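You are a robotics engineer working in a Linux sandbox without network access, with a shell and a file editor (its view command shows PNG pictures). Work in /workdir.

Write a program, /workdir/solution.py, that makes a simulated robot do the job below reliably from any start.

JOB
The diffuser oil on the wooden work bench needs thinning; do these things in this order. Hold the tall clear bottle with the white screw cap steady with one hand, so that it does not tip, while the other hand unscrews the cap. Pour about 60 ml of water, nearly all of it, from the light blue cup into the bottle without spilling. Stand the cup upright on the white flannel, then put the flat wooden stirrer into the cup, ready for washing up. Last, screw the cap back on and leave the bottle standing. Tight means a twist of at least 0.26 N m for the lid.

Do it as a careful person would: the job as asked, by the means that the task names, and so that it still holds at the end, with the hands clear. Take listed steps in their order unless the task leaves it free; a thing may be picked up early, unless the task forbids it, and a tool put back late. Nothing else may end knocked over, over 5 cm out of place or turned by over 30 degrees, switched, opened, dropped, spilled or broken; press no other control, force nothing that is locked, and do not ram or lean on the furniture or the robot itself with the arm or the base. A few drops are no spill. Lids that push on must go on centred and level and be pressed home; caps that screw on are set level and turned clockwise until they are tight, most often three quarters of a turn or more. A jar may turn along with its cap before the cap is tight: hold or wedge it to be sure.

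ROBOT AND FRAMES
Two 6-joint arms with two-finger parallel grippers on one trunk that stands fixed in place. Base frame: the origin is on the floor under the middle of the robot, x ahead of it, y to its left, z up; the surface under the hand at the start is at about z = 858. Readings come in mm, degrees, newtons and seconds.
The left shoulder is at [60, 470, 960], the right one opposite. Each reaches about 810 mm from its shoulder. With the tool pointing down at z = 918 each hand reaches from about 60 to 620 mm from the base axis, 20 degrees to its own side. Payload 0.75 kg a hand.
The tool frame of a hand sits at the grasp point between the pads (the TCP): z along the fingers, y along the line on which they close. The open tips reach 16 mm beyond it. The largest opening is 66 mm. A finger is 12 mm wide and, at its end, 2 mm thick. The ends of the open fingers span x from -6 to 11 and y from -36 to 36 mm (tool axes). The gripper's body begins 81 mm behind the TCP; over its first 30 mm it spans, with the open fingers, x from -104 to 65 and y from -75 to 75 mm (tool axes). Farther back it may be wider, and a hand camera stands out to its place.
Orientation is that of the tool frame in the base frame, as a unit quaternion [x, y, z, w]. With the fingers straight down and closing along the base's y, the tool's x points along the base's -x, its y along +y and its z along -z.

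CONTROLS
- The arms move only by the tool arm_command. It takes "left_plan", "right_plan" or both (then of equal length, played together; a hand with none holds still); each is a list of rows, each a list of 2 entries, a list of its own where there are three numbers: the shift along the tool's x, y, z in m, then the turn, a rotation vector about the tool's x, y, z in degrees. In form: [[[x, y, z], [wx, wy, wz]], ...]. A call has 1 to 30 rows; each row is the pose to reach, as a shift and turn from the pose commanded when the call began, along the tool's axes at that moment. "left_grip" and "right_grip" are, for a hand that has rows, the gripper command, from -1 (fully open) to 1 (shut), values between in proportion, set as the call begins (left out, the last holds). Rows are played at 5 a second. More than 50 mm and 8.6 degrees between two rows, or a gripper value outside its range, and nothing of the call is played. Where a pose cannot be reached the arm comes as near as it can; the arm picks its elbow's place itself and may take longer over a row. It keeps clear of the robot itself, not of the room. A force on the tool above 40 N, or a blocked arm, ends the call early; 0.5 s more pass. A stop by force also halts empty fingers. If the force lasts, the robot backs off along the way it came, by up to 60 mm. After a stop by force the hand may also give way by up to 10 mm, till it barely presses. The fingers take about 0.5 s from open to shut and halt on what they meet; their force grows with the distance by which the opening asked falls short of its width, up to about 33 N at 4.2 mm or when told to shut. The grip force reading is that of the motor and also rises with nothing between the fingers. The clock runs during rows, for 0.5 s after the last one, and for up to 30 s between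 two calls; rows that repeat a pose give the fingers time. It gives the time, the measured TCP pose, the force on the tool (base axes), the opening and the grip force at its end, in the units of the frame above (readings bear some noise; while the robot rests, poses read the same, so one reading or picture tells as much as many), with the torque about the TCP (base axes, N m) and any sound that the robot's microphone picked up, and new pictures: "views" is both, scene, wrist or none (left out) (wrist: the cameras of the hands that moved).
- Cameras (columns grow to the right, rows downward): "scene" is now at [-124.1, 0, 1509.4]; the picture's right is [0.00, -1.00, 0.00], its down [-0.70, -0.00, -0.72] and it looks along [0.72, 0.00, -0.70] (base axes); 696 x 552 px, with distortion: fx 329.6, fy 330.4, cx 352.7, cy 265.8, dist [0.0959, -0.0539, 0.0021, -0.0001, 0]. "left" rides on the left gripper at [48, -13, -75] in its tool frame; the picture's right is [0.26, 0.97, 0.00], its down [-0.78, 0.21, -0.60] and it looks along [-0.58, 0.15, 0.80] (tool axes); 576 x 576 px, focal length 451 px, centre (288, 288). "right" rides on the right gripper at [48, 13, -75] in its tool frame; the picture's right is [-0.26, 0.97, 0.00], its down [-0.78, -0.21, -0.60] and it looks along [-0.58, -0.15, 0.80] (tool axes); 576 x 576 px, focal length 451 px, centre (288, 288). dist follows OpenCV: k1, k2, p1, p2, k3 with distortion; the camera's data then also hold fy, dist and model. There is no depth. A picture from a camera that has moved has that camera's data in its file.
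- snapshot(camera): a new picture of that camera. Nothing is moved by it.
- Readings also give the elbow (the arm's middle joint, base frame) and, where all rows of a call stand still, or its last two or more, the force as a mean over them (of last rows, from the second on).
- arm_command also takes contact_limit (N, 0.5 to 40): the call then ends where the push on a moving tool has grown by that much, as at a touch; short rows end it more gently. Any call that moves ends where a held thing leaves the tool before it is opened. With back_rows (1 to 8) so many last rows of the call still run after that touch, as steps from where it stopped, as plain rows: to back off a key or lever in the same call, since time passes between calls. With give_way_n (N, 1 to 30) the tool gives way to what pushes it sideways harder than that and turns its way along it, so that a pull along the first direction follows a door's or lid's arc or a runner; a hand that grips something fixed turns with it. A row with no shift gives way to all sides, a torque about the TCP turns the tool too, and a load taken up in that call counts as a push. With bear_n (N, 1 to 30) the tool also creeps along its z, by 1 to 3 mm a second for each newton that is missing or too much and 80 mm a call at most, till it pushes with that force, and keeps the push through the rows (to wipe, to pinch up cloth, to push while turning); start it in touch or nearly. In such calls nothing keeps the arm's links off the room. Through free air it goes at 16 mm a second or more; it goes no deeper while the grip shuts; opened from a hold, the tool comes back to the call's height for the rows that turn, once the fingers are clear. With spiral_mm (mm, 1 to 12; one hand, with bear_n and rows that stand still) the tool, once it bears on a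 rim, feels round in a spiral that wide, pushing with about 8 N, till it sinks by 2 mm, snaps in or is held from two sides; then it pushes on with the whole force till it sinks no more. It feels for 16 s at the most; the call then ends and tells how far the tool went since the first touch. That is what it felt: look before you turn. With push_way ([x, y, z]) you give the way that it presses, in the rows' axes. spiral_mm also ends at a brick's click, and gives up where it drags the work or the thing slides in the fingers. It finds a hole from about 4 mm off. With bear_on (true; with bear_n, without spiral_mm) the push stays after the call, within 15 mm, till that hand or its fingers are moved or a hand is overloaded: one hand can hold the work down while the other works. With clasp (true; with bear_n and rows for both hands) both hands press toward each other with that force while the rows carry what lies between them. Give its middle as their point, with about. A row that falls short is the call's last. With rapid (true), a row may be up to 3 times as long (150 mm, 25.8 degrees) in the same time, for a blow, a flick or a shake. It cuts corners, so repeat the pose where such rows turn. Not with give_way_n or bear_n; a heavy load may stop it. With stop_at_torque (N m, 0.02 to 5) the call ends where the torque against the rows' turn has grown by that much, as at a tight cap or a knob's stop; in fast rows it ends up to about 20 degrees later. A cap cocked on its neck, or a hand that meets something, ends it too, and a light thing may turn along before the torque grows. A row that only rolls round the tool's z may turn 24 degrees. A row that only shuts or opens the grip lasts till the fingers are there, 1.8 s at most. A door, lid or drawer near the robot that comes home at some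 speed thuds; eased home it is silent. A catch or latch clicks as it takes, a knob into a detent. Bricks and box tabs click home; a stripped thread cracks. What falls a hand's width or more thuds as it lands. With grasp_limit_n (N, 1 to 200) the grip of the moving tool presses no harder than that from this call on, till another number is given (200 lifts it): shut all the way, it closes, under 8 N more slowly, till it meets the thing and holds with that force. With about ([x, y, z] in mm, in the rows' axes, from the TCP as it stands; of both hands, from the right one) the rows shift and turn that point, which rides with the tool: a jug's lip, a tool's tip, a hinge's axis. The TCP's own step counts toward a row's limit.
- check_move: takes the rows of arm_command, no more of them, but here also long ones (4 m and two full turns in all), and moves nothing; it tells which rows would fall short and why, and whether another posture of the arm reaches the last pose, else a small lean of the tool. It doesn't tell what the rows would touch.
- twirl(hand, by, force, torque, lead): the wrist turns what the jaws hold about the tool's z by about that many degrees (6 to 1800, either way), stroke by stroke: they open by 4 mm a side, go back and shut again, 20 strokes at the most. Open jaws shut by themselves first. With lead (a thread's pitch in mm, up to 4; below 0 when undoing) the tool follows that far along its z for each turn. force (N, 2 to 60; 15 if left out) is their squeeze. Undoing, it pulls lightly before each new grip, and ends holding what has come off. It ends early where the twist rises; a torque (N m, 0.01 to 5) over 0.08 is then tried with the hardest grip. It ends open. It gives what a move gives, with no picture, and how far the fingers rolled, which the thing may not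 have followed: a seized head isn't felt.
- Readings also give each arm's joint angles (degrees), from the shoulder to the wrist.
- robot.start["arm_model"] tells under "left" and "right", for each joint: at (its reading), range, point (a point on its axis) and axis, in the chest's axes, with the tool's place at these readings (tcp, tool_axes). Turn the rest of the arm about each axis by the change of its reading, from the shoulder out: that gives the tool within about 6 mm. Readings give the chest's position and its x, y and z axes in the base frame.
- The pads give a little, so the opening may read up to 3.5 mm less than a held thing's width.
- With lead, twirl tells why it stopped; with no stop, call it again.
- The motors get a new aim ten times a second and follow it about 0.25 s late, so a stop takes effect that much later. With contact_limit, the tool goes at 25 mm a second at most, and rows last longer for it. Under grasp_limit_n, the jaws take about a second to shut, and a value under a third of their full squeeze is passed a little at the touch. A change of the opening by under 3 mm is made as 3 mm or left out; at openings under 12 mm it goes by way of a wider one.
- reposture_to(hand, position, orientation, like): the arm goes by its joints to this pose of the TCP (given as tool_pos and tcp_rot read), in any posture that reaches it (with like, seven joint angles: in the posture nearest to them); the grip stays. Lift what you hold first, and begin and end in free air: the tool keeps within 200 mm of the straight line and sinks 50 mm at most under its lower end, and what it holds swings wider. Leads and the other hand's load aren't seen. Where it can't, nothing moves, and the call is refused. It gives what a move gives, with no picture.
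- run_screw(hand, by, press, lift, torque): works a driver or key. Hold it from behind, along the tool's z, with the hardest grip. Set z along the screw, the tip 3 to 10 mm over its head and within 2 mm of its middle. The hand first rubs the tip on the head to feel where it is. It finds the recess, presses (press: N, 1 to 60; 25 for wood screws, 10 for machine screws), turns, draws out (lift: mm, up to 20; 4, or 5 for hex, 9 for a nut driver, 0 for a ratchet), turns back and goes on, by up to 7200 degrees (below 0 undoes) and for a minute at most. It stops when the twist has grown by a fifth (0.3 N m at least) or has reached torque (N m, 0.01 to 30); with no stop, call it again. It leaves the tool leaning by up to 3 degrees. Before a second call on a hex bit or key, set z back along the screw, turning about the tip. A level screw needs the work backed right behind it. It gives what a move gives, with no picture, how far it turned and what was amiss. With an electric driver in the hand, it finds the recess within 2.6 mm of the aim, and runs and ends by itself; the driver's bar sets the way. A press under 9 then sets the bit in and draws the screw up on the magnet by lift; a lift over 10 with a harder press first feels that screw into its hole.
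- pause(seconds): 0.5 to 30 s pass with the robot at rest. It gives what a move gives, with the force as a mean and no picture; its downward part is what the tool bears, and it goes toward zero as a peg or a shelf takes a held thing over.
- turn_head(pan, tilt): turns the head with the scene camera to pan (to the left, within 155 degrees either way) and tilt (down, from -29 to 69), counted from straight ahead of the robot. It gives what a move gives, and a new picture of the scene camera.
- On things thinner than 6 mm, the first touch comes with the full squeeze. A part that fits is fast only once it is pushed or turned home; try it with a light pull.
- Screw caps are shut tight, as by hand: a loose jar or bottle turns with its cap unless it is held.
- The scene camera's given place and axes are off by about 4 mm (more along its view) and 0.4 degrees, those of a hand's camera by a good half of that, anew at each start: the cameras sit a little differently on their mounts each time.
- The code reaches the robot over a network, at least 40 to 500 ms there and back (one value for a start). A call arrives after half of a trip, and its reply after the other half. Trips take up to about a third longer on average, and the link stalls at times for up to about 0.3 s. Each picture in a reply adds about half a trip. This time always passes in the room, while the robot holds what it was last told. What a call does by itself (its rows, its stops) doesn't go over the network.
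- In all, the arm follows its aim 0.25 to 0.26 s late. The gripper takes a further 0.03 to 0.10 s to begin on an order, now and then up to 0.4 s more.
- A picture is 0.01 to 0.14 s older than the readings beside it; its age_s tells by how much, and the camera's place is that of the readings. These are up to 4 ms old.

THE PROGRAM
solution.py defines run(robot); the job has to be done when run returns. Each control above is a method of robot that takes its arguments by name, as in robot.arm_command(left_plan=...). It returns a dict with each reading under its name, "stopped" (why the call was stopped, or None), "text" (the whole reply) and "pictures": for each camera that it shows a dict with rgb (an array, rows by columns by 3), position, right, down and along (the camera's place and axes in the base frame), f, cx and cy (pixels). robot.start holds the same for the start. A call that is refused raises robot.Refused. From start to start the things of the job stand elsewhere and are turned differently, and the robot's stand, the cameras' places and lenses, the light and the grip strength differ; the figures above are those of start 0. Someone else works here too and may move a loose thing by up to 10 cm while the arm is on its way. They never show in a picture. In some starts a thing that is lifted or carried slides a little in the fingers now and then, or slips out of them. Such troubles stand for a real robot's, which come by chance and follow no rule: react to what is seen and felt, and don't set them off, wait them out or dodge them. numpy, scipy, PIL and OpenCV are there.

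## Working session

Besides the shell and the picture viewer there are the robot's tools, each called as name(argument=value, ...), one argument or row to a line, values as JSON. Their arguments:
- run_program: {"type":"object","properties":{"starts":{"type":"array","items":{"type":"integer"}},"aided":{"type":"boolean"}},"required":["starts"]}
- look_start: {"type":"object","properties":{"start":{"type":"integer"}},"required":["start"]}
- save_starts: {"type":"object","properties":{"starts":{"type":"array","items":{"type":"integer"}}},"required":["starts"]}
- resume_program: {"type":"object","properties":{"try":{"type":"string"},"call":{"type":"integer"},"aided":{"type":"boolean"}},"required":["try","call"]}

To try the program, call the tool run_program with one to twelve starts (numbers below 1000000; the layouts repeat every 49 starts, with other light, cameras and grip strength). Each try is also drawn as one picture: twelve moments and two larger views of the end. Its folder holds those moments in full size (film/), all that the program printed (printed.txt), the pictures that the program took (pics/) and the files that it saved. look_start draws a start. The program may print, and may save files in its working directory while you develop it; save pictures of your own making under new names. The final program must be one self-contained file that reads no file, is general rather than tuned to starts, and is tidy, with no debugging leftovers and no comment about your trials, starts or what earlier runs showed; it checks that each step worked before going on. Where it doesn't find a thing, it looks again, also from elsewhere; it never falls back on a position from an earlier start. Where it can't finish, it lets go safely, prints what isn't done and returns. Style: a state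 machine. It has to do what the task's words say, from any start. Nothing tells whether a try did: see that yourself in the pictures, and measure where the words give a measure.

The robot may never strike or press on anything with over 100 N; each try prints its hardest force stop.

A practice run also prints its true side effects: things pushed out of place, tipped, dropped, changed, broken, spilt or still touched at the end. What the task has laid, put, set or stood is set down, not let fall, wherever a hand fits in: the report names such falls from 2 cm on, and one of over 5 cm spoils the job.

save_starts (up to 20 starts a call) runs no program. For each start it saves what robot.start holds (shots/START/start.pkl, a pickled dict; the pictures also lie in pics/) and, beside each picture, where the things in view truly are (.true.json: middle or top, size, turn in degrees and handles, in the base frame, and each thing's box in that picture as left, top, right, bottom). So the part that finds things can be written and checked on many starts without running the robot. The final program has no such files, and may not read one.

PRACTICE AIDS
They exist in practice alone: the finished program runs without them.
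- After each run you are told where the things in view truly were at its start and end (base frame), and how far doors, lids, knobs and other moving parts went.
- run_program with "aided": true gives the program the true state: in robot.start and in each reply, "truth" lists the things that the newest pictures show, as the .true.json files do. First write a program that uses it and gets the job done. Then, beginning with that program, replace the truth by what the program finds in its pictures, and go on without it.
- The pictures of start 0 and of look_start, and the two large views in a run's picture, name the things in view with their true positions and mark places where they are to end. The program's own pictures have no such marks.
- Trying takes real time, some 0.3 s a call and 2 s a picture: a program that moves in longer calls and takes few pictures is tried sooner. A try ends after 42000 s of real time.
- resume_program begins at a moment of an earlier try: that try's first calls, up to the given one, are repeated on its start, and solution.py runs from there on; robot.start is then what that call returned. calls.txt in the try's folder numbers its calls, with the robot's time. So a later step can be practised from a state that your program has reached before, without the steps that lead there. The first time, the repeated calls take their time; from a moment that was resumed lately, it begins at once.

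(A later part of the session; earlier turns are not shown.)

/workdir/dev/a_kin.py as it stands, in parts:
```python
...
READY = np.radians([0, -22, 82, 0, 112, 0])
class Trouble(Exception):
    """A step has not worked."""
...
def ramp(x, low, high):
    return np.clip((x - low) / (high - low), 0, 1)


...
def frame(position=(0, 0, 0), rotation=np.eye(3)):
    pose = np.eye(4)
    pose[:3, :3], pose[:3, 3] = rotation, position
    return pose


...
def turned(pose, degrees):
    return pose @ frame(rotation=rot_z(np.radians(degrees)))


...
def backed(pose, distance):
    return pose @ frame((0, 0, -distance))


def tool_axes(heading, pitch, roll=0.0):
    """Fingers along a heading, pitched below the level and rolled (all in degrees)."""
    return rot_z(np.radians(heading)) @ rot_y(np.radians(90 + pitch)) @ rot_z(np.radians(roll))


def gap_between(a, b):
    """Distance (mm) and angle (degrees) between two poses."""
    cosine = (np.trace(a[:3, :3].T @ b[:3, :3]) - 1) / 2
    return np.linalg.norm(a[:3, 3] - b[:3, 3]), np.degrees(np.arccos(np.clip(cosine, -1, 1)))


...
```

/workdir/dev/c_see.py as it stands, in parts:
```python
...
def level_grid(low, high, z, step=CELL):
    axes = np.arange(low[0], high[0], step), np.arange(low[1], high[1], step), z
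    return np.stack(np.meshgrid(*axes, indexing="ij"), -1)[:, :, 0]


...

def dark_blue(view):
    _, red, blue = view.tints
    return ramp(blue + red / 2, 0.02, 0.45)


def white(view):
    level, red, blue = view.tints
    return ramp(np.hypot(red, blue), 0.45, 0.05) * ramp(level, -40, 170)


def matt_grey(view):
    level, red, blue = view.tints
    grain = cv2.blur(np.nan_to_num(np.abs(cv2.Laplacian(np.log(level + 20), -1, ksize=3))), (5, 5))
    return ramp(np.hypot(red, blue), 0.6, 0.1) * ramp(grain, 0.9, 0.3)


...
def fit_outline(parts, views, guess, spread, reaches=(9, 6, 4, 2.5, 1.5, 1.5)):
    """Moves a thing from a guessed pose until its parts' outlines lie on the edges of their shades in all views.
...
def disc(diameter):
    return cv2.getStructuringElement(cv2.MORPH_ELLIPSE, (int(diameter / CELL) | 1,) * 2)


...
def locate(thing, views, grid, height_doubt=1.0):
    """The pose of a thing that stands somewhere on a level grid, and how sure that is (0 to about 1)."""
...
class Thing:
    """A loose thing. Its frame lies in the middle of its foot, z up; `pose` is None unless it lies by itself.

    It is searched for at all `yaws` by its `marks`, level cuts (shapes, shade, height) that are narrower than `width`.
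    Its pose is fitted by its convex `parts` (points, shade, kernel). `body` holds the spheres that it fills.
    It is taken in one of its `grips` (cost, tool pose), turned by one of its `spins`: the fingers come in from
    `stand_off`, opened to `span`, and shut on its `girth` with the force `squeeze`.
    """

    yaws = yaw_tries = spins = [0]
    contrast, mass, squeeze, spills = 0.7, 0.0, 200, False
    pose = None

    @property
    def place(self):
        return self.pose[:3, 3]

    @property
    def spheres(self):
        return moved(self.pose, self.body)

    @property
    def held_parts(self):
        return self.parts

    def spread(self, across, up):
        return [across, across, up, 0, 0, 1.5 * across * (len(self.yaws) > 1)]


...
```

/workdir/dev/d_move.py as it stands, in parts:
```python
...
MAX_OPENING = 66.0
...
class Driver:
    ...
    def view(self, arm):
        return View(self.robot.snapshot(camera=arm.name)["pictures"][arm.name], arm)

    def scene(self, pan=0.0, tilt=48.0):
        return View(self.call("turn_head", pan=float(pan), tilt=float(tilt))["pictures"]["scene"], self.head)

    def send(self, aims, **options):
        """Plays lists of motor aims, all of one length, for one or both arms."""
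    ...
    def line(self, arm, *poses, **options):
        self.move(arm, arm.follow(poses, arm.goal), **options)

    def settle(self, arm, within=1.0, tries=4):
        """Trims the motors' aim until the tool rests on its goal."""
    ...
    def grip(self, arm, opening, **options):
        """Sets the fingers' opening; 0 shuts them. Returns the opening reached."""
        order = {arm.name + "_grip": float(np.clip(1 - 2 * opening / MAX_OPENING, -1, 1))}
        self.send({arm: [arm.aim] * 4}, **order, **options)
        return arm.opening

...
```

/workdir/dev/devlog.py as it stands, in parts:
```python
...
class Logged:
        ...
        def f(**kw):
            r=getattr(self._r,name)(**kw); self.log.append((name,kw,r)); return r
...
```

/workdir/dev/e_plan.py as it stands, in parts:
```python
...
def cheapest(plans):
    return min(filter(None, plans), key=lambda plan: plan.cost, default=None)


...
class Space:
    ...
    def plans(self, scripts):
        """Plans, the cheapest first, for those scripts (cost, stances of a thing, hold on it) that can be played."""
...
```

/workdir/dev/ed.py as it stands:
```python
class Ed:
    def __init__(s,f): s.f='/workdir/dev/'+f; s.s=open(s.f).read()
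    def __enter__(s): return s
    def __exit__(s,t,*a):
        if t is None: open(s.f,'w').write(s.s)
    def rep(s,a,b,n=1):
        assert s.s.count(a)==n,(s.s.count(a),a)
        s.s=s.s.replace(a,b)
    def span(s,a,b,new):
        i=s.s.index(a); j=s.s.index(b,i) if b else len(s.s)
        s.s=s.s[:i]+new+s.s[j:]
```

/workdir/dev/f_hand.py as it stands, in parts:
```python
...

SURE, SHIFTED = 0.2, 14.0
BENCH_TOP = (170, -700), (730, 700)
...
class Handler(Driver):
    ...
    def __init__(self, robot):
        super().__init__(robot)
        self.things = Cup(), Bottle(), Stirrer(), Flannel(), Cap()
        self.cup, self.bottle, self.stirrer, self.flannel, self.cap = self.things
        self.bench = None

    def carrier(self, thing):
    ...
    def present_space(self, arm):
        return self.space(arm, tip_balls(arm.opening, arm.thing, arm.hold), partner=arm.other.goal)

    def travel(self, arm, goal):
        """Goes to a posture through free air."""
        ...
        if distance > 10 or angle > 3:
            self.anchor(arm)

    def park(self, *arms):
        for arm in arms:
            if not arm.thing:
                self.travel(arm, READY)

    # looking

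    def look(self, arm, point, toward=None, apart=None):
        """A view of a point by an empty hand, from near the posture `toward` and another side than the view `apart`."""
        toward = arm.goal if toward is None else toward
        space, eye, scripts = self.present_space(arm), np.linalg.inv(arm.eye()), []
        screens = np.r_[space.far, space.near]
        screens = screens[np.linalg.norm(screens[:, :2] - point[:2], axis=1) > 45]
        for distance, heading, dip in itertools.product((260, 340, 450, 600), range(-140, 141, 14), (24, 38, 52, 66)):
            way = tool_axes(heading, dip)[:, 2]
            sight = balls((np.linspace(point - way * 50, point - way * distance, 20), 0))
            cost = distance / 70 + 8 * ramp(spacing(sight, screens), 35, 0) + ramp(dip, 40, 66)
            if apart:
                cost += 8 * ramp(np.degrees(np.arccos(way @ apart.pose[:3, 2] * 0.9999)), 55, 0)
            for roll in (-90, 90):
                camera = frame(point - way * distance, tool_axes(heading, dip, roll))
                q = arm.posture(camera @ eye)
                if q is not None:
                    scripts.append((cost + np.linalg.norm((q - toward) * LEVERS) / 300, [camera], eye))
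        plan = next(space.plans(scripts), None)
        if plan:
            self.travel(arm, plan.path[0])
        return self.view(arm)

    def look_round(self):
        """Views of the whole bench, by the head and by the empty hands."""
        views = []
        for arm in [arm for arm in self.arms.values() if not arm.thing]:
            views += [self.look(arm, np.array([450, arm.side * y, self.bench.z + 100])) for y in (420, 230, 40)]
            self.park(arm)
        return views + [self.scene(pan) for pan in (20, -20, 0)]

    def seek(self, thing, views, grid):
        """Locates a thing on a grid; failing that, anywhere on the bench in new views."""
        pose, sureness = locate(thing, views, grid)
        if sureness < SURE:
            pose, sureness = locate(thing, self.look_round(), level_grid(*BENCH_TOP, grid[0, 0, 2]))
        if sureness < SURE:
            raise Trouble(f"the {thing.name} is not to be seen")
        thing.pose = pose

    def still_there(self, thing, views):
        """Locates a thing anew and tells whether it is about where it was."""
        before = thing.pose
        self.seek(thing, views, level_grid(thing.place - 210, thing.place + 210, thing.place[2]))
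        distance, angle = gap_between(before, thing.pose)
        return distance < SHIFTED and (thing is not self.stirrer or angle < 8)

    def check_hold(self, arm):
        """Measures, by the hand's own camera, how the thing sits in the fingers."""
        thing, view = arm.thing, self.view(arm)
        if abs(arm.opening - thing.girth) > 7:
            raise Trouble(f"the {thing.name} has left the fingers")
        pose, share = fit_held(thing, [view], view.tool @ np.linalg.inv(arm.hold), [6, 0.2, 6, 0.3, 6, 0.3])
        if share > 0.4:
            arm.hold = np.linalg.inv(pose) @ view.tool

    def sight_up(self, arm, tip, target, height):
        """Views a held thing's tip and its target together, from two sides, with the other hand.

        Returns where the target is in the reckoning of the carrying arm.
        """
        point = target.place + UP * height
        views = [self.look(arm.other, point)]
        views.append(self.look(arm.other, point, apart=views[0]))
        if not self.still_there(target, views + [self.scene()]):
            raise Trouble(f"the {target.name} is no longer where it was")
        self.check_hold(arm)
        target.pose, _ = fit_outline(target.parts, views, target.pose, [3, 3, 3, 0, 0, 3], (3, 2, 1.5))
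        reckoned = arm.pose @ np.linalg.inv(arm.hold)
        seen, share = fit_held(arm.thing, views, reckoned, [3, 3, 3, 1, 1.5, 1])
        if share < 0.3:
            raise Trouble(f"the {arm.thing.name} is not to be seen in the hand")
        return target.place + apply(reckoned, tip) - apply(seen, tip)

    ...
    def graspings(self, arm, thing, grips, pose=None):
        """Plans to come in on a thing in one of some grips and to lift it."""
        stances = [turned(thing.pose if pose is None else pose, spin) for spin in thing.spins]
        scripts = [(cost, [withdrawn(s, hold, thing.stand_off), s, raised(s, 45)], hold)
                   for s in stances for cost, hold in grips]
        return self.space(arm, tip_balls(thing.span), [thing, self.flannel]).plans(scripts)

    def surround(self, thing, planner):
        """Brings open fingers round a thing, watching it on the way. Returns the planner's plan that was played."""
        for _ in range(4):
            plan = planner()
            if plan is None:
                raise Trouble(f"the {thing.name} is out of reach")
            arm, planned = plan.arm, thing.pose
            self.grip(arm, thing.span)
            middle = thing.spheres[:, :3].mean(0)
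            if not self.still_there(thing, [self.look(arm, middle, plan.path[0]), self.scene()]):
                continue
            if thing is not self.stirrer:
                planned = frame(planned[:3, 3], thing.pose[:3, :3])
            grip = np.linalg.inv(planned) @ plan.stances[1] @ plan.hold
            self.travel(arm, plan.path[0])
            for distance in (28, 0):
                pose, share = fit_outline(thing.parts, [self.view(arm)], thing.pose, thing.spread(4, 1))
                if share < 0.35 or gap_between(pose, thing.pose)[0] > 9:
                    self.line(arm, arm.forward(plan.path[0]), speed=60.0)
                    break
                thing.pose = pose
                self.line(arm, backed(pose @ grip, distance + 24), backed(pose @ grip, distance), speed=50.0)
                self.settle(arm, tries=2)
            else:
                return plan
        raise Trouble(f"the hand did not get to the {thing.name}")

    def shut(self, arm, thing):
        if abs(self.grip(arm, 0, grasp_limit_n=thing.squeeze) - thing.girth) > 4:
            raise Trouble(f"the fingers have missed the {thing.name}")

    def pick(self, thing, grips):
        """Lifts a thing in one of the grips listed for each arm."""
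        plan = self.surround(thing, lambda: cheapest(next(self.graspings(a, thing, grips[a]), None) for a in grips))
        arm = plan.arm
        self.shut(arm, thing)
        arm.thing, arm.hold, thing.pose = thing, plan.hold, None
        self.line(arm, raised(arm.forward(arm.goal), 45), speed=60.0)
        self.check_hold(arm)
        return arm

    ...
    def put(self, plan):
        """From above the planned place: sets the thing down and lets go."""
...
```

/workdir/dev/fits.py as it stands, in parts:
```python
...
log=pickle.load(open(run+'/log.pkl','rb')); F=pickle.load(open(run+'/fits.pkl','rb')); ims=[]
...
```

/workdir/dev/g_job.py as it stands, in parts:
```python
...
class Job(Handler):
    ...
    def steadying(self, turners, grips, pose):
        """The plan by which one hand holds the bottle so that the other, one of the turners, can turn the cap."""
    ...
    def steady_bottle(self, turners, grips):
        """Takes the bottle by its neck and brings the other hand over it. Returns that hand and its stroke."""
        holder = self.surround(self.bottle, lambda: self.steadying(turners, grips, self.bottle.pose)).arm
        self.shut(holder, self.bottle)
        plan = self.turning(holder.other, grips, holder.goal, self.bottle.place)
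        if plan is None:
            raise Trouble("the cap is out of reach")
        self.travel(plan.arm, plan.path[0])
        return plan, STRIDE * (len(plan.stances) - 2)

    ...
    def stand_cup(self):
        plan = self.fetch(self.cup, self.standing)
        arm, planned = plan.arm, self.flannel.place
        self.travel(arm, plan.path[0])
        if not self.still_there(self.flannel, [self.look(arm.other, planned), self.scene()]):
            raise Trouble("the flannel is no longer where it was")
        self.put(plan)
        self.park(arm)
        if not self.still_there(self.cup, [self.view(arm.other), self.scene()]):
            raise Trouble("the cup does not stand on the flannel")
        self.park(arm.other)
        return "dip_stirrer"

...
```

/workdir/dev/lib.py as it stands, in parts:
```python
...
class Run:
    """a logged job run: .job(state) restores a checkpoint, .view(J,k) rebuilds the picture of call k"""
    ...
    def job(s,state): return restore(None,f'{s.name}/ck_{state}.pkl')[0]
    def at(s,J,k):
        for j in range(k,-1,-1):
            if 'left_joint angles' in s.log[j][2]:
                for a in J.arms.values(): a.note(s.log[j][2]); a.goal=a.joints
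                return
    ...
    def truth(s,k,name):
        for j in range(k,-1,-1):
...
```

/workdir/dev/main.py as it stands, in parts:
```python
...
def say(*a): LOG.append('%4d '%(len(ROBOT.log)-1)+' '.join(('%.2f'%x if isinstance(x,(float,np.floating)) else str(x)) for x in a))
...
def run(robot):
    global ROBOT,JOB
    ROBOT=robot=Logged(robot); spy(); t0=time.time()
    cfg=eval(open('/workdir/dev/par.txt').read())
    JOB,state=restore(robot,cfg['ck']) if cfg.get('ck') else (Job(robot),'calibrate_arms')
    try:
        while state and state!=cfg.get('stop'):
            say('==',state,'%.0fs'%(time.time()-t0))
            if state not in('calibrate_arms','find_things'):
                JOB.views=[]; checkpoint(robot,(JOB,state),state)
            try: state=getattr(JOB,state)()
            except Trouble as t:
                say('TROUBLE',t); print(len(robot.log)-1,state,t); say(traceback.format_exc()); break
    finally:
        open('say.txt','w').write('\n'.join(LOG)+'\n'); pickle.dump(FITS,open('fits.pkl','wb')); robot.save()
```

View /workdir/m.png

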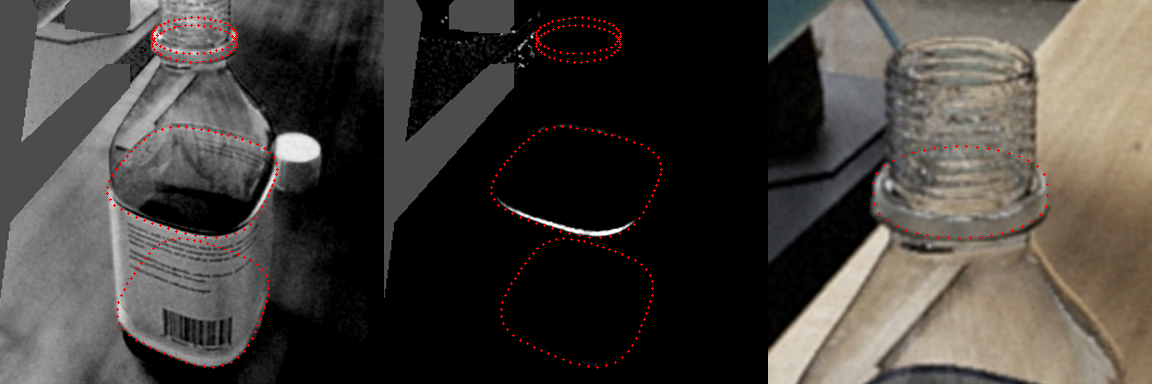

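```bash
cd /workdir/dev && python3 - <<'E'
from ed import Ed
with Ed('c_see.py') as e:
    e.span('def dark_blue','def matt_grey','''def dark_blue(view):
    _, red, blue = view.tints
    bluer = cv2.morphologyEx(cv2.GaussianBlur(np.nan_to_num(blue - red / 2), (0, 0), 0.8), cv2.MORPH_TOPHAT, disc(40))
    return np.maximum(ramp(blue + red / 2, 0.02, 0.45), ramp(bluer, 0.04, 0.8))


def white(view):
    level, red, blue = view.tints
    return ramp(np.hypot(red, blue), 0.45, 0.05) * ramp(level, -20, 110)


''')
    e.rep('''    pose = None

    @property
    def place''','''    pose, done = None, False

    @property
    def place''')
with Ed('f_hand.py') as e:
    e.span('    def park(self','    # looking','''    def park(self, *arms):
        """Takes arms out of the way, keeping upright what can spill."""
        for arm in arms:
            goal = READY
            if arm.thing and arm.thing.spills:
                scripts = [(z / 100 - y / 100, [turned(frame((380, arm.side * y, self.bench.z + z)), spin)], arm.hold)
                           for y, z, spin in itertools.product((260, 430), (40, 140), range(0, 360, 20))]
                plan = next(self.present_space(arm).plans(scripts), None)
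                goal = plan.path[0] if plan else arm.goal
            self.travel(arm, goal)

''')
    e.span('    def look_round(self','    def check_hold','''    def look_round(self):
        """Views of the whole bench by the head and by the empty hands, from other places each time."""
        views = []
        for arm in [arm for arm in self.arms.values() if not arm.thing]:
            for y in (420, 230, 40):
                point = np.array([430, arm.side * y, self.bench.z + 120]) + self.chance.uniform(-50, 50, 3)
                views.append(self.look(arm, point, dip=55))
            self.park(arm)
        return views + [self.scene(pan) for pan in (20, -20)]

    def find_again(self):
        """Locates anew, anywhere on the bench, whatever lies there and is still needed."""
        views = self.look_round()
        for thing in self.things:
            if thing.pose is not None and not thing.done:
                pose, sureness = locate(thing, views, level_grid(*BENCH_TOP, self.bench.z), 3)
                if sureness > SURE:
                    thing.pose = pose

    def confirm(self, thing, views):
        """Makes sure that a thing is about where it was, and refines its pose."""
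        pose, share = fit_outline(thing.parts, views, thing.pose, thing.spread(5, 1.5))
        rival, sureness = locate(thing, views, level_grid(thing.place - 210, thing.place + 210, thing.place[2]))
        outdone = sureness > share + 0.05 and gap_between(rival, pose)[0] > SHIFTED
        if share < 0.33 or outdone or gap_between(pose, thing.pose)[0] > SHIFTED:
            raise Trouble(f"the {thing.name} is not where it was expected")
        thing.pose = pose

''')
    e.rep('''        if not self.still_there(target, views + [self.scene()]):
            raise Trouble(f"the {target.name} is no longer where it was")
''','''        self.confirm(target, views + [self.scene()])
''')
    e.rep('self.bench = None\n','self.bench, self.chance = None, np.random.default_rng(0)\n')
    e.rep('point, toward=None, apart=None):','point, toward=None, apart=None, dip=36):')
    e.rep('for distance, heading, dip in','for distance, heading, pitch in')
    e.rep('way = tool_axes(heading, dip)','way = tool_axes(heading, pitch)')
    e.rep('ramp(dip, 40, 66)','((pitch - dip) / 20) ** 2')
    e.rep('tool_axes(heading, dip, roll)','tool_axes(heading, pitch, roll)')
    e.span('    def surround(self','    def shut(','''    def surround(self, thing, plan):
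        """Brings open fingers round a thing, watching it on the way."""
        if plan is None:
            raise Trouble(f"the {thing.name} is out of reach")
        arm, grip = plan.arm, np.linalg.inv(thing.pose) @ plan.stances[1] @ plan.hold
        self.grip(arm, MAX_OPENING)
        self.confirm(thing, [self.look(arm, thing.spheres[:, :3].mean(0), plan.path[0], dip=45), self.scene()])
        self.grip(arm, thing.span)
        self.travel(arm, plan.path[0])
        for distance in (28, 0):
            pose, share = fit_outline(thing.parts, [self.view(arm)], thing.pose, thing.spread(4, 1))
            if share < 0.35 or gap_between(pose, thing.pose)[0] > SHIFTED:
                raise Trouble(f"the {thing.name} is not in front of the fingers")
            thing.pose = pose
            self.line(arm, backed(pose @ grip, distance + 24), backed(pose @ grip, distance), speed=50.0)
            self.settle(arm, tries=2)
        return arm

''')
    e.rep('''        plan = self.surround(thing, lambda: cheapest(next(self.graspings(a, thing, grips[a]), None) for a in grips))
        arm = plan.arm
''','''        plan = cheapest(next(self.graspings(arm, thing, grips[arm]), None) for arm in grips)
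        arm = self.surround(thing, plan)
''')
    e.rep('SHIFTED = 0.2, 14.0','SHIFTED = 0.2, 12.0')
with Ed('d_move.py') as e:
    e.rep('''        self.send({arm: [arm.aim] * 4}, **order, **options)
''','''        if opening == 0 or abs(arm.opening - opening) > 1.5:
            self.send({arm: [arm.aim] * 4}, **order, **options)
''')
with Ed('g_job.py') as e:
    e.rep('self.surround(self.bottle, lambda: self.steadying(turners, grips, self.bottle.pose)).arm','self.surround(self.bottle, self.steadying(turners, grips, self.bottle.pose))')
    e.span('        if not self.still_there(self.flannel','        return "dip_stirrer"','''        self.confirm(self.flannel, [self.look(arm.other, self.flannel.place, dip=45), self.scene()])
        self.put(plan)
        self.park(arm)
        self.confirm(self.cup, [self.view(arm.other), self.scene()])
        self.park(arm.other)
''')
    e.rep('arm, planned = plan.arm, self.flannel.place','arm = plan.arm')
with Ed('main.py') as e:
    e.rep("; say(traceback.format_exc()); break","; say(' < '.join(f.name+str(f.lineno) for f in traceback.extract_tb(t.__traceback__)[::-1])); break")
E
./mk.sh main.py
```

```text
(no output)
```

run_program(
  starts=[1,3,9,16],
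  aided=true,
)

```text
start 1: the program ran to its end; ended at 319 s after 150 calls; force stops 1, the hardest at 64 N; side effects: none; picture: runs/025_start1/film.png
truly, at the start (base frame, mm): diffuser oil bottle middle [474.0, 112.0, 960.0], turned 35.0 degrees; soaking beaker middle [382.0, 349.0, 896.0], turned 147.0 degrees; face flannel middle [471.0, -165.0, 856.0], its own corners [[384.0, -91.0, 856.0], [397.0, -248.0, 856.0], [553.0, -238.0, 856.0], [541.0, -81.0, 856.0]], 100% lying open; wooden stirrer middle [343.0, 144.0, 856.0], turned -80.0 degrees; lid middle [474.0, 112.0, 1055.0], turned 35.0 degrees; make-up brush middle [587.0, 486.0, 860.0], turned -72.0 degrees; spare brush head middle [568.0, 610.0, 861.0], turned -94.0 degrees
truly, at the end (base frame, mm): diffuser oil bottle middle [474.0, 114.0, 960.0], turned 40.0 degrees; soaking beaker middle [458.0, -157.0, 901.0], turned 31.0 degrees; face flannel middle [471.0, -165.0, 856.0], its own corners [[384.0, -91.0, 856.0], [397.0, -248.0, 856.0], [553.0, -238.0, 856.0], [541.0, -81.0, 856.0]], 100% lying open; wooden stirrer middle [339.0, 140.0, 856.0], turned -81.0 degrees; lid middle [503.0, 320.0, 868.0], turned -14.0 degrees; laundry tag middle [628.0, 166.0, 854.0], turned -79.0 degrees; rechargeable battery middle [628.0, 251.0, 864.0], turned -84.0 degrees; rechargeable battery middle [625.0, 281.0, 864.0], turned -84.0 degrees; battery tray middle [623.0, 297.0, 859.0], turned -84.0 degrees; rechargeable battery middle [621.0, 313.0, 864.0], turned -84.0 degrees; rechargeable battery middle [618.0, 340.0, 864.0], turned -84.0 degrees; electric toothbrush middle [679.0, 61.0, 961.0], turned -84.0 degrees; salt scoop middle [706.0, 246.0, 868.0], turned -84.0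 degrees; make-up brush middle [587.0, 486.0, 860.0], turned -72.0 degrees; laundry stamp middle [693.0, 395.0, 892.0], turned -84.0 degrees; bench cupboard door middle [371.0, 107.0, 449.0], turned to 0.0 degrees (shut 0.0, open 100.0)
truly, parts that move: stud press lever turns from 0 (shut) to 32 (open) degrees: -0 at the start, -0 to -0 on the way, -0 at the end; stud press ram slides from 0 (shut) to 37 (open) mm: 0 at the start, 0 to 0 on the way, 0 at the end; hot towel cabinet door turns from 0 (shut) to 88 (open) degrees: 0 at the start, 0 to 0 on the way, 0 at the end; electric toothbrush power button slides from 0 (shut) to 3 (open) mm: -0 at the start, -0 to -0 on the way, -0 at the end; battery tester test button slides from 0 (shut) to 3 (open) mm: -0 at the start, -0 to -0 on the way, -0 at the end; left bench unit top drawer slides from 0 (shut) to 504 (open) mm: 0 at the start, 0 to 0 on the way, 0 at the end; ultraviolet steriliser start button slides from 0 (shut) to 3 (open) mm: -0 at the start, -0 to -0 on the way, -0 at the end; label printer print button slides from 0 (shut) to 3 (open) mm: -0 at the start, -0 to -0 on the way, -0 at the end
150 dip_stirrer the fingers have missed the stirrer

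start 3: the program ran to its end; ended at 589 s after 248 calls; force stops 0; side effects: scent oil is still touched; scent oil/cap is still touched; picture: runs/025_start3/film.png
truly, at the start (base frame, mm): diffuser oil bottle middle [525.0, -37.0, 958.0], turned -173.0 degrees; soaking beaker middle [421.0, 330.0, 894.0], turned -129.0 degrees; face flannel middle [422.0, -234.0, 854.0], its own corners [[352.0, -144.0, 854.0], [332.0, -300.0, 854.0], [488.0, -322.0, 854.0], [508.0, -166.0, 854.0]], 100% lying open; wooden stirrer middle [399.0, 84.0, 854.0], turned 33.0 degrees; stud press lever middle [645.0, -384.0, 1079.0], turned to -0.0 degrees (shut 0.0, open 32.0); leather tab middle [577.0, -418.0, 856.0], turned -108.0 degrees; leather tab middle [587.0, -318.0, 856.0], turned -88.0 degrees
truly, at the end (base frame, mm): diffuser oil bottle middle [528.0, -37.0, 958.0], turned -174.0 degrees; soaking beaker middle [421.0, -235.0, 899.0], turned -150.0 degrees; face flannel middle [422.0, -234.0, 854.0], its own corners [[352.0, -144.0, 854.0], [332.0, -300.0, 854.0], [488.0, -322.0, 854.0], [508.0, -166.0, 854.0]], 100% lying open; wooden stirrer middle [442.0, -249.0, 939.0], turned 146.0 degrees; lid middle [525.0, -38.0, 1079.0], turned -154.0 degrees; electric toothbrush middle [672.0, -55.0, 959.0], turned -96.0 degrees; laundry tag middle [643.0, 58.0, 851.0], turned -91.0 degrees; label roll middle [627.0, -211.0, 866.0], turned -96.0 degrees; laundry tag middle [710.0, -139.0, 851.0], turned -103.0 degrees; rechargeable battery middle [664.0, 171.0, 862.0], turned -96.0 degrees; salt scoop middle [737.0, 120.0, 866.0], turned -96.0 degrees; battery tray middle [666.0, 187.0, 857.0], turned -96.0 degrees; body butter jar middle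 [802.0, -68.0, 876.0], turned -96.0 degrees; battery tester test button middle [791.0, 77.0, 877.0], slid to -0.0 (shut 0.0, open 3.0); leather tab middle [587.0, -318.0, 856.0], turned -88.0 degrees; battery tester middle [814.0, 57.0, 870.0], turned -96.0 degrees
truly, parts that move: stud press lever turns from 0 (shut) to 32 (open) degrees: -0 at the start, -0 to -0 on the way, -0 at the end; stud press ram slides from 0 (shut) to 37 (open) mm: 0 at the start, 0 to 0 on the way, 0 at the end; hot towel cabinet door turns from 0 (shut) to 88 (open) degrees: 0 at the start, 0 to 0 on the way, 0 at the end; electric toothbrush power button slides from 0 (shut) to 3 (open) mm: -0 at the start, -0 to -0 on the way, -0 at the end; battery tester test button slides from 0 (shut) to 3 (open) mm: -0 at the start, -0 to -0 on the way, -0 at the end; battery charger switch slides from 0 (shut) to 14 (open) mm: 0 at the start, 0 to 0 on the way, 0 at the end; right bench unit top drawer slides from 0 (shut) to 504 (open) mm: 0 at the start, 0 to 0 on the way, 0 at the end; bench cupboard door turns from 0 (shut) to 100 (open) degrees: 0 at the start, 0 to 0 on the way, 0 at the end
248 screw_on the cap does not go onto the neck

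start 9: the program ran to its end; ended at 90 s after 25 calls; force stops 1, the hardest at 44 N; side effects: stud press lever is still touched; picture: runs/025_start9/film.png
truly, at the start (base frame, mm): diffuser oil bottle middle [465.0, 28.0, 960.0], turned 131.0 degrees; soaking beaker middle [351.0, 428.0, 896.0], turned -49.0 degrees; face flannel middle [385.0, -164.0, 856.0], its own corners [[301.0, -87.0, 856.0], [308.0, -244.0, 856.0], [465.0, -240.0, 856.0], [458.0, -82.0, 856.0]], 100% lying open; wooden stirrer middle [340.0, 186.0, 856.0], turned 141.0 degrees; make-up brush middle [525.0, 482.0, 860.0], turned -74.0 degrees; spare brush head middle [510.0, 607.0, 861.0], turned -96.0 degrees; stud press lever middle [630.0, -274.0, 1081.0], turned to -0.0 degrees (shut 0.0, open 32.0); rechargeable battery middle [551.0, 336.0, 864.0], turned -86.0 degrees; rechargeable battery middle [553.0, 308.0, 864.0], turned -86.0 degrees; leather tab middle [569.0, -319.0, 858.0], turned -98.0 degrees; battery tray middle [554.0, 292.0, 859.0], turned -86.0 degrees; rechargeable battery middle [555.0, 276.0, 864.0], turned -86.0 degrees; wide-tooth comb middle [592.0, 585.0, 856.0], turned -80.0 degrees; laundry stamp middle [627.0, 388.0, 892.0], turned -86.0 degrees
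truly, at the end (base frame, mm): diffuser oil bottle middle [465.0, 28.0, 960.0], turned 131.0 degrees; soaking beaker middle [351.0, 428.0, 896.0], turned -49.0 degrees; face flannel middle [385.0, -164.0, 856.0], its own corners [[301.0, -87.0, 856.0], [308.0, -244.0, 856.0], [465.0, -240.0, 856.0], [458.0, -82.0, 856.0]], 100% lying open; wooden stirrer middle [340.0, 186.0, 856.0], turned 141.0 degrees; stud press lever middle [628.0, -274.0, 1075.0], turned to 2.3 degrees (shut 0.0, open 32.0); lid middle [465.0, 28.0, 1055.0], turned 131.0 degrees; leather tab middle [562.0, -219.0, 858.0], turned -78.0 degrees; label roll middle [584.0, -107.0, 868.0], turned -86.0 degrees; stud press ram middle [696.0, -269.0, 968.0], slid to 2.7 (shut 0.0, open 37.0); leather tab middle [569.0, -319.0, 858.0], turned -98.0 degrees; electric toothbrush power button middle [587.0, 54.0, 953.0], slid to -0.0 (shut 0.0, open 3.0); electric toothbrush middle [602.0, 55.0, 961.0], turned -86.0 degrees; laundry tag middle [653.0, -22.0, 854.0], turned -93.0 degrees; sponge middle [664.0, -372.0, 870.0]; label printer print button middle [794.0, -127.0, 949.0], slid to -0.0 (shut 0.0, open 3.0); make-up brush middle [525.0, 482.0, 860.0], turned -74.0 degrees
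truly, parts that move: stud press lever turns from 0 (shut) to 32 (open) degrees: -0 at the start, -0 to 2.4 on the way, 2.3 at the end; hot towel cabinet door turns from 0 (shut) to 88 (open) degrees: 0 at the start, 0 to 0 on the way, 0 at the end; stud press ram slides from 0 (shut) to 37 (open) mm: 0 at the start, 0 to 2.7 on the way, 2.7 at the end; electric toothbrush power button slides from 0 (shut) to 3 (open) mm: -0 at the start, -0 to -0 on the way, -0 at the end; label printer print button slides from 0 (shut) to 3 (open) mm: -0 at the start, -0 to -0 on the way, -0 at the end; battery tester test button slides from 0 (shut) to 3 (open) mm: -0 at the start, -0 to -0 on the way, -0 at the end
25 unscrew the right arm was stopped: stopped in row 15 (right hand): the force on the tool passed its limit at 44 N (the readings are from after the stop); the commanded pose is now the measured one

start 16: the program ran to its end; ended at 349 s after 150 calls; force stops 0; side effects: beaker is still touched; picture: runs/025_start16/film.png
truly, at the start (base frame, mm): diffuser oil bottle middle [571.0, 167.0, 975.0], turned 78.0 degrees; soaking beaker middle [582.0, 341.0, 911.0], turned -118.0 degrees; face flannel middle [557.0, -138.0, 871.0], its own corners [[472.0, -61.0, 871.0], [481.0, -218.0, 871.0], [638.0, -212.0, 871.0], [629.0, -55.0, 871.0]], 100% lying open; wooden stirrer middle [457.0, 354.0, 871.0], turned -118.0 degrees; lid middle [571.0, 167.0, 1070.0], turned 78.0 degrees
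truly, at the end (base frame, mm): diffuser oil bottle middle [463.0, 122.0, 975.0], turned 95.0 degrees; soaking beaker middle [556.0, -137.0, 966.0], turned -160.0 degrees; face flannel middle [557.0, -138.0, 871.0], its own corners [[472.0, -61.0, 871.0], [481.0, -218.0, 871.0], [638.0, -212.0, 871.0], [629.0, -55.0, 871.0]], 100% lying open; wooden stirrer middle [457.0, 354.0, 871.0], turned -118.0 degrees; leather tab middle [734.0, -190.0, 873.0], turned -77.0 degrees; label roll middle [754.0, -78.0, 883.0], turned -85.0 degrees; leather tab middle [743.0, -290.0, 873.0], turned -97.0 degrees; lid middle [504.0, 279.0, 883.0], turned 119.0 degrees; stud press lever middle [803.0, -244.0, 1096.0], turned to -0.0 degrees (shut 0.0, open 32.0); electric toothbrush middle [770.0, 84.0, 976.0], turned -85.0 degrees; laundry tag middle [822.0, 8.0, 868.0], turned -92.0 degrees; stud press ram middle [869.0, -238.0, 985.0], slid to 0.0 (shut 0.0, open 37.0); sponge middle [838.0, -342.0, 884.0]; laundry tag middle [721.0, 190.0, 868.0], turned -80.0 degrees; label printer print button middle [965.0, -96.0, 964.0], slid to -0.0 (shut 0.0, open 3.0); lid middle [900.0, 95.0, 916.0], turned -85.0 degrees
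truly, parts that move: stud press lever turns from 0 (shut) to 32 (open) degrees: -0 at the start, -0 to -0 on the way, -0 at the end; electric toothbrush power button slides from 0 (shut) to 3 (open) mm: -0 at the start, -0 to -0 on the way, -0 at the end; battery tester test button slides from 0 (shut) to 3 (open) mm: -0 at the start, -0 to -0 on the way, -0 at the end; battery charger switch slides from 0 (shut) to 14 (open) mm: 0 at the start, 0 to 0 on the way, 0 at the end; stud press ram slides from 0 (shut) to 37 (open) mm: 0 at the start, 0 to 0 on the way, 0 at the end; label printer print button slides from 0 (shut) to 3 (open) mm: -0 at the start, -0 to -0 on the way, -0 at the end
150 stand_cup the flannel is not where it was expected
```

```bash
cd /workdir/runs; for d in 025_*; do echo $d; tail -7 $d/say.txt | tr -s ' ' | cut -c1-130; done
```

```text
025_start1
 136 == dip_stirrer 1149s
 139 confirm fit [ 1.3 0.7 -1.2 0. -0. 0. ] 0.91 
 139 locate stirrer [340.5 142.1 856.3] 0.90 [ 0.8 -1.1 -0.7]
 142 surround fit [ 2.5 -0.8 -0.2 0. -0. -0.3] 0.90 
 146 surround fit [-1.7 0.2 -0.4 0. -0. 0.1] 0.87 
 150 TROUBLE the fingers have missed the stirrer
 150 shut1147 < w1541 < pick1153 < fetch1167 < dip_stirrer1435 < run1572
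025_start16
 141 surround fit [ 0.4 0.9 -0.3 -0. 0. -0. ] 0.98 
 144 shut right cup 56.90 [-0.1 -1.4 0.2 0.1 -0.1 -0.3]
 146 check_hold held cup [-3.9 0.6 -0.3 0.1 2.1 -0. ] 0.99
 150 confirm fit [-7.6 8. 4.9 -0. -0. 0.7] 0.76 
 150 locate flannel [ 548.6 -131.9 868.9] 0.76 [-6.2 5.4 3.3]
 150 TROUBLE the flannel is not where it was expected
 150 confirm1089 < stand_cup1427 < run1572
025_start3
 237 surround fit [ 0.1 -0.4 0.9 -0. -0. 0.2] 0.84 
 239 surround fit [ 0.5 0.5 0.2 -0. -0. 0.1] 0.85 
 241 shut left bottle 34.10 [ 2.3 -1.2 0.9 -0. 0.3 -0.1]
 243 check_hold held cap [-0.2 0.1 -0. 0.3 0.4 0. ] 0.77
 248 shift_cap -13 False [ 0.9 -0.4 12.3]
 248 TROUBLE the cap does not go onto the neck
 248 screw_on1463 < run1572
025_start9
 24 locate bottle [463. 26.4 849.9] 0.48 
 24 locate stirrer [337.2 185.9 850.6] 0.66 
 24 locate flannel [ 382.7 -165.9 852. ] 0.64 
 24 == bring_bottle_near 118s
 24 == unscrew 118s
 25 TROUBLE the right arm was stopped: stopped in row 15 (right hand): the force on the tool passed its limit at 44 N (the reading
 25 move774 < travel1024 < look1061 < surround1133 < steady_bottle1294 < straddle_cap1304 < unscrew1377 < run1572
```

```bash
cd /workdir/runs; grep -v locate 025_start3/say.txt | tr -s ' ' | sed 's/ -\?0\. -\?0\. / /; s/-\?0\. /0 /g' | cut -c1-90 | sed -n '4,200p'| grep -v 'surround' ; cd ../dev; cat > t3.py <<'E'
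from lib import *
R=Run('025_start1'); J=R.job('dip_stirrer')
for k in range(146,151):
    R.at(J,k); r=R.log[k][2]; print(k,R.log[k][0],J.arms['left'].pose[:3,3],J.arms['left'].pose[:3,2],r.get('left_force'),r.get('left_grip_width'),r.get('stopped'),J.bench.z)
for n in ('025_start1','025_start3','025_start9','025_start16','024_start30'):
    R=Run(n); J=R.job('unscrew'); t=R.truth(24,'press lever'); B=J.bench
    def depth(p):
        j=int((p[1]+800)/8); return p[0]-B.grid[(B.bare[:,j]>=0).argmax(),j,0]
    print(n,t['handles'],depth(t['handles'][0]),'bottle',depth(J.bottle.place),'cup',depth(J.cup.place), J.bottle.place-R.truth(24,'oil bottle')['centre']+[0,0,106.5])
E
python3 -W ignore t3.py
```

```text
 24 == unscrew 112s
 27 confirm fit [ 0.9 2.8 1.6 -0.9] 0.88 
 37 shut left bottle 35.70 [ 0.5 0.1 0.1 -0.3 0.3 -0.2]
 41 straddle_cap held cap [-2.6 -0.2 -0.7 0.5 -0.4 0 ] 0.70
 45 shut right cap 35.70 [ 0 -0.5 0.5 0.2 0.3 -0.3]
 49 shut right cap 35.50 [ 0.7 -1.2 0.8 0.4 0.3 0.1]
 54 shut right cap 35.50 [ 0.2 -1. 0.4 0.3 0.2 0.3]
 60 shut right cap 35.50 [ 0.7 0 0.3 -0.1 0.2 -0.4]
 66 shut right cap 35.50 [-3.7 -0.4 -2.1 0 -0.2 0 ]
 72 shut right cap 35.80 [-3.8 -0.7 -4.6 0.1 -0.5 0.4]
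 78 shut right cap 36.20 [-3.6 -0.4 -2.4 -0.1 -0.2 0.5]
 80 shift_cap 12 True [ 1.1 -1.7 1.4]
 82 check_hold held cap [ 3.3 -0.2 -3. -0.4 1. 0 ] 0.91
 83 bottle_twist fit [ 2. 0.1 -0.1 -0.8] 0.91 Mz 0.07 -0.22
 86 == lay_cap_aside 415s
 88 check_hold held cap [-1.7 0 0.1 -0.5 1.3 0 ] 0.73
 96 let_go right [380 -40 850.3]
 97 == pour 454s
 100 confirm fit [ 0.7 0.1 -0.7 0 ] 0.91 
 107 shut left cup 57.30 [ 0.9 0.6 1. -0.1 -0.1 0 ]
 109 check_hold held cup [-4.7 -0.8 0.5 -0.3 0.9 0 ] 0.91
 111 check_hold held cup [-4.2 0.3 -0.3 0.3 0.4 0 ] 0.90
 119 let_go left [380 160 850.3]
 124 confirm fit [ 3.4 2.7 0.7 0 ] 0.94 
 134 shut right cup 58.20 [-6.9 -1.4 -3.1 0.3 -0.4 -0.3]
 136 check_hold held cup [ 1. 2.8 -1.9 0.1 5.5 0 ] 0.38
 146 confirm fit [-0.3 -0.8 -1.2 0 ] 0.86 
 147 check_hold held cup [ -1.2 0.4 -17.6 0.1 -3.5 0 ] 0.88
 147 sight_up fit [ 0 0.1 0 -0.1] 0.86 
 147 sight_up held cup [ 3.9 3.4 6.5 1.2 0.5 -0.1] 0.85
 147 offset [-6.6 -0.2 -3.4]
 157 == stand_cup 1076s
 161 confirm fit [ 5.3 1.6 4.3 -1.2] 0.55 
 162 check_hold held cup [ 1.9 0.1 0.2 0.4 -3.1 0 ] 0.92
 167 let_go right [ 424.4 -234.6 856.4]
 170 confirm fit [ 2.2 0 -0.4 0 ] 0.98 
 171 == dip_stirrer 1191s
 174 confirm fit [ 1.2 1.1 -1.3 0.3] 0.84 
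 183 shut right stirrer 10.90 [-3.9 3. -3.2 -0.5 -0.6 -0.4]
 185 check_hold held stirrer [ 3.4 -0.2 -5.9 0 -0.7 0.5] 0.55
 194 confirm fit [-1.5 -0.8 -0.8 0 ] 1.00 
 195 check_hold held stirrer [-1.1 0 0.3 0 0.3 -0.2] 0.66
 195 sight_up fit [0 0 0 -0.7] 1.00 
 195 sight_up held stirrer [ 0.5 -2.6 8. -0.4 0.3 0.7] 0.52
 195 offset [ 4.1 -6.2 -2.3]
 200 let_go right [ 446.7 -257.5 942.2]
 203 == screw_on 1322s
 207 confirm fit [ 1.1 2.3 1. 0 ] 1.00 
 217 shut right cap 36.00 [ 0.6 -0.4 0.4 0.1 -0.1 0 ]
 219 check_hold held cap [ 0.4 -0.2 -0.6 0.4 4.9 0 ] 0.74
 230 confirm fit [-0.9 -1.8 -1.4 -2. ] 0.74 
 231 check_hold held cap [ 0.9 0 -0.5 0.5 -0.2 0 ] 0.82
 231 sight_up fit [ 0 -0.1 -0.2 -0.1] 0.75 
 231 sight_up held cap [-0.5 -0.7 2.5 -0.3 -3.9 -0.1] 0.64
 231 offset [-0.4 0.8 -2.4]
 235 confirm fit [-0.2 1.3 1.1 2.2] 0.86 
 241 shut left bottle 34.10 [ 2.3 -1.2 0.9 0 0.3 -0.1]
 243 check_hold held cap [-0.2 0.1 0 0.3 0.4 0 ] 0.77
 248 shift_cap -13 False [ 0.9 -0.4 12.3]
 248 TROUBLE the cap does not go onto the neck
 248 screw_on1463 < run1572
146 snapshot [329.5 199.3 897.2] [ 0.1 -0.4 -0.9] None None None 856.595789086173
147 arm_command [332.4 189.1 877.3] [ 0.1 -0.4 -0.9] [-15.1, 15.9, 15.5] 40.0 None 856.595789086173
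148 arm_command [332.9 188.4 877.1] [ 0.1 -0.4 -0.9] [-6.3, 12.3, 24.3] 39.8 None 856.595789086173
149 arm_command [333.3 188.5 877.1] [ 0.1 -0.4 -0.9] [-8.7, 18.5, 30.0] 40.3 None 856.595789086173
150 arm_command [328.2 187.3 877.3] [ 0.1 -0.4 -0.9] [-3.1, 1.4, 0.4] 36.5 stopped in row 1 (left hand): the force on the tool passed its limit at 64 N (the readings are from after the stop); the commanded pose is now the measured one 856.595789086173
025_start1 [[666.0, -272.0, 1108.0]] 334.0 bottle 179.466680644745 cup 119.90272951880956 [-2.5 -1.7  1.7]
025_start3 [[591.0, -379.0, 1106.0]] 323.0 bottle 227.0025271947094 cup 90.3796456888507 [ 2.   0.5 -0.9]
025_start9 [[576.0, -278.0, 1109.0]] 324.0 bottle 226.9810180909605 cup 162.0105668888212 [-2.  -1.6 -3.6]
025_start16 [[749.0, -249.0, 1123.0]] 329.0 bottle 80.0 cup 223.55923490561577 [-111.   -47.    -5.4]
024_start30 [[576.0, -295.0, 1111.0]] 316.0 bottle 152.5883644671677 cup 252.01545687049304 [0.6 3.1 0.5]
```

```bash
cd /workdir/dev; python3 fits.py 025_start3 300 5 136 147 185 195 231 239 243; cat > t3.py <<'E'
from lib import *
R=Run('025_start3'); J=R.job('pour'); a=J.arms['right']
for k in list(range(125,137))+list(range(226,249)):
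    R.at(J,k); r=R.log[k][2]; t=truth(r,'beaker' if k<200 else 'oil bottle'); l=k>200 and truth(r,'lid')
    print(k,R.log[k][0][:4],[x[0] for x in R.log[k][1] if 'plan' in x],a.pose[:3,3],r.get('right_force',''),t and t['centre'] or '',l and l['centre'] or '')
    if k in(133,248): print(np.degrees(a.joints))
E
python3 -W ignore t3.py | tr -s ' '; grep -A3 '^ 124' ../runs/025_start3/say.txt | tr -s ' '
```

```text
125 arm_ ['r'] [379.1 96.5 922.8] [-12.2, -15.2, 2.1] [381.0, 161.0, 894.0] 
126 snap [] [379.1 96.5 922.8] [381.0, 161.0, 894.0] 
127 arm_ ['r'] [382.1 137.7 900.2] [-12.4, -17.8, 3.4] [381.0, 161.0, 894.0] 
128 arm_ ['r'] [381.8 139.8 905.3] [1.2, 1.5, -7.6] [381.0, 161.0, 894.0] 
129 arm_ ['r'] [380.9 139.3 903.9] [2.9, 3.4, 4.2] [381.0, 161.0, 894.0] 
130 snap [] [380.9 139.3 903.9] [381.0, 161.0, 894.0] 
131 arm_ ['r'] [380.6 162.6 886.1] [-14.4, -19.5, 3.9] [381.0, 161.0, 894.0] 
132 arm_ ['r'] [379.9 163.9 886.8] [-15.3, -20.9, 3.8] [381.0, 161.0, 894.0] 
133 arm_ ['r'] [381.2 164.7 894.6] [14.0, 18.9, -6.8] [381.0, 161.0, 894.0] 
[ 55.9 52.9 55.5 60.4 33.4 -75.5]
134 arm_ ['r'] [382.2 164. 895.3] [13.0, 17.5, -1.2] [382.0, 161.0, 894.0] 
135 arm_ ['r'] [380.8 163.2 935.3] [2.5, 4.4, -8.7] [380.0, 160.0, 934.0] 
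136 snap [] [380.8 163.2 935.3] [381.0, 160.0, 936.0] 
226 snap [] [ 529.3 -37.7 1116.6] [526.0, -37.0, 958.0] [527.0, -38.0, 1113.0]
227 arm_ ['l'] [ 529.3 -37.7 1116.6] [6.5, 5.2, -2.6] [526.0, -37.0, 958.0] [527.0, -38.0, 1113.0]
228 arm_ ['l'] [ 529.3 -37.7 1116.6] [6.5, 6.4, -3.2] [526.0, -37.0, 958.0] [527.0, -38.0, 1113.0]
229 snap [] [ 529.3 -37.7 1116.6] [526.0, -37.0, 958.0] [527.0, -38.0, 1113.0]
230 turn [] [ 529.3 -37.7 1116.6] [5.7, 4.3, -2.6] [526.0, -37.0, 958.0] [527.0, -38.0, 1113.0]
231 snap [] [ 529.3 -37.7 1116.6] [526.0, -37.0, 958.0] [527.0, -38.0, 1113.0]
232 arm_ ['l'] [ 529.3 -37.7 1116.6] [7.0, 4.9, -3.4] [526.0, -37.0, 958.0] [527.0, -38.0, 1113.0]
233 arm_ ['l'] [ 529.3 -37.7 1116.6] [6.4, 5.4, -3.1] [526.0, -37.0, 958.0] [527.0, -38.0, 1113.0]
234 snap [] [ 529.3 -37.7 1116.6] [526.0, -37.0, 958.0] [527.0, -38.0, 1113.0]
235 turn [] [ 529.3 -37.7 1116.6] [7.0, 5.3, -2.4] [526.0, -37.0, 958.0] [527.0, -38.0, 1113.0]
236 arm_ ['l'] [ 529.3 -37.7 1116.6] [8.3, 5.9, -1.7] [526.0, -37.0, 958.0] [527.0, -38.0, 1113.0]
237 snap [] [ 529.3 -37.7 1116.6] [526.0, -37.0, 958.0] [527.0, -38.0, 1113.0]
238 arm_ ['l'] [ 529.4 -37.7 1117.4] [7.1, 5.1, -2.2] [526.0, -37.0, 958.0] [527.0, -38.0, 1113.0]
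239 snap [] [ 529.4 -37.7 1117.4] [526.0, -37.0, 958.0] [527.0, -38.0, 1113.0]
240 arm_ ['l'] [ 529.4 -37.7 1117.4] [7.0, 4.3, -2.3] [526.0, -37.0, 958.0] [527.0, -38.0, 1113.0]
241 arm_ ['l'] [ 529.4 -37.7 1117.4] [6.4, 3.5, -2.7] [528.0, -37.0, 958.0] [527.0, -38.0, 1113.0]
242 arm_ ['r'] [ 528.9 -38.8 1119.1] [25.1, 16.1, 9.6] [528.0, -37.0, 958.0] [527.0, -39.0, 1115.0]
243 snap [] [ 528.9 -38.8 1119.1] [528.0, -37.0, 958.0] [527.0, -39.0, 1115.0]
244 arm_ ['r'] [ 529.3 -38.7 1087.6] [24.1, 16.1, 7.4] [528.0, -37.0, 958.0] [526.0, -39.0, 1084.0]
245 arm_ ['r'] [ 527.8 -38.7 1084.2] [23.0, 14.7, 6.0] [528.0, -37.0, 958.0] [525.0, -39.0, 1080.0]
246 arm_ ['r'] [ 526.8 -38. 1083.4] [2.4, -0.4, 6.6] [527.0, -37.0, 958.0] [525.0, -38.0, 1080.0]
247 arm_ ['r'] [ 527.4 -38.3 1083.3] [-10.8, -9.1, -1.1] [527.0, -37.0, 958.0] [524.0, -38.0, 1080.0]
248 arm_ ['r'] [ 528.4 -38.5 1082.9] [20.4, 12.4, 11.7] [528.0, -37.0, 958.0] [525.0, -38.0, 1079.0]
[ 35.4 28.3 59.4 32.9 50.9 -46.8]
 124 confirm fit [ 3.4 2.7 0.7 0. 0. -0. ] 0.94 
 124 locate cup [381.6 164.5 850.7] 0.76 [1.6 4.5 0.4]
 126 surround fit [-1.3 -0.9 1.2 0. 0. -0. ] 0.88 
 130 surround fit [ 0.2 0.3 0.6 -0. -0. -0. ] 0.86 
 134 shut right cup 58.20 [-6.9 -1.4 -3.1 0.3 -0.4 -0.3]
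```

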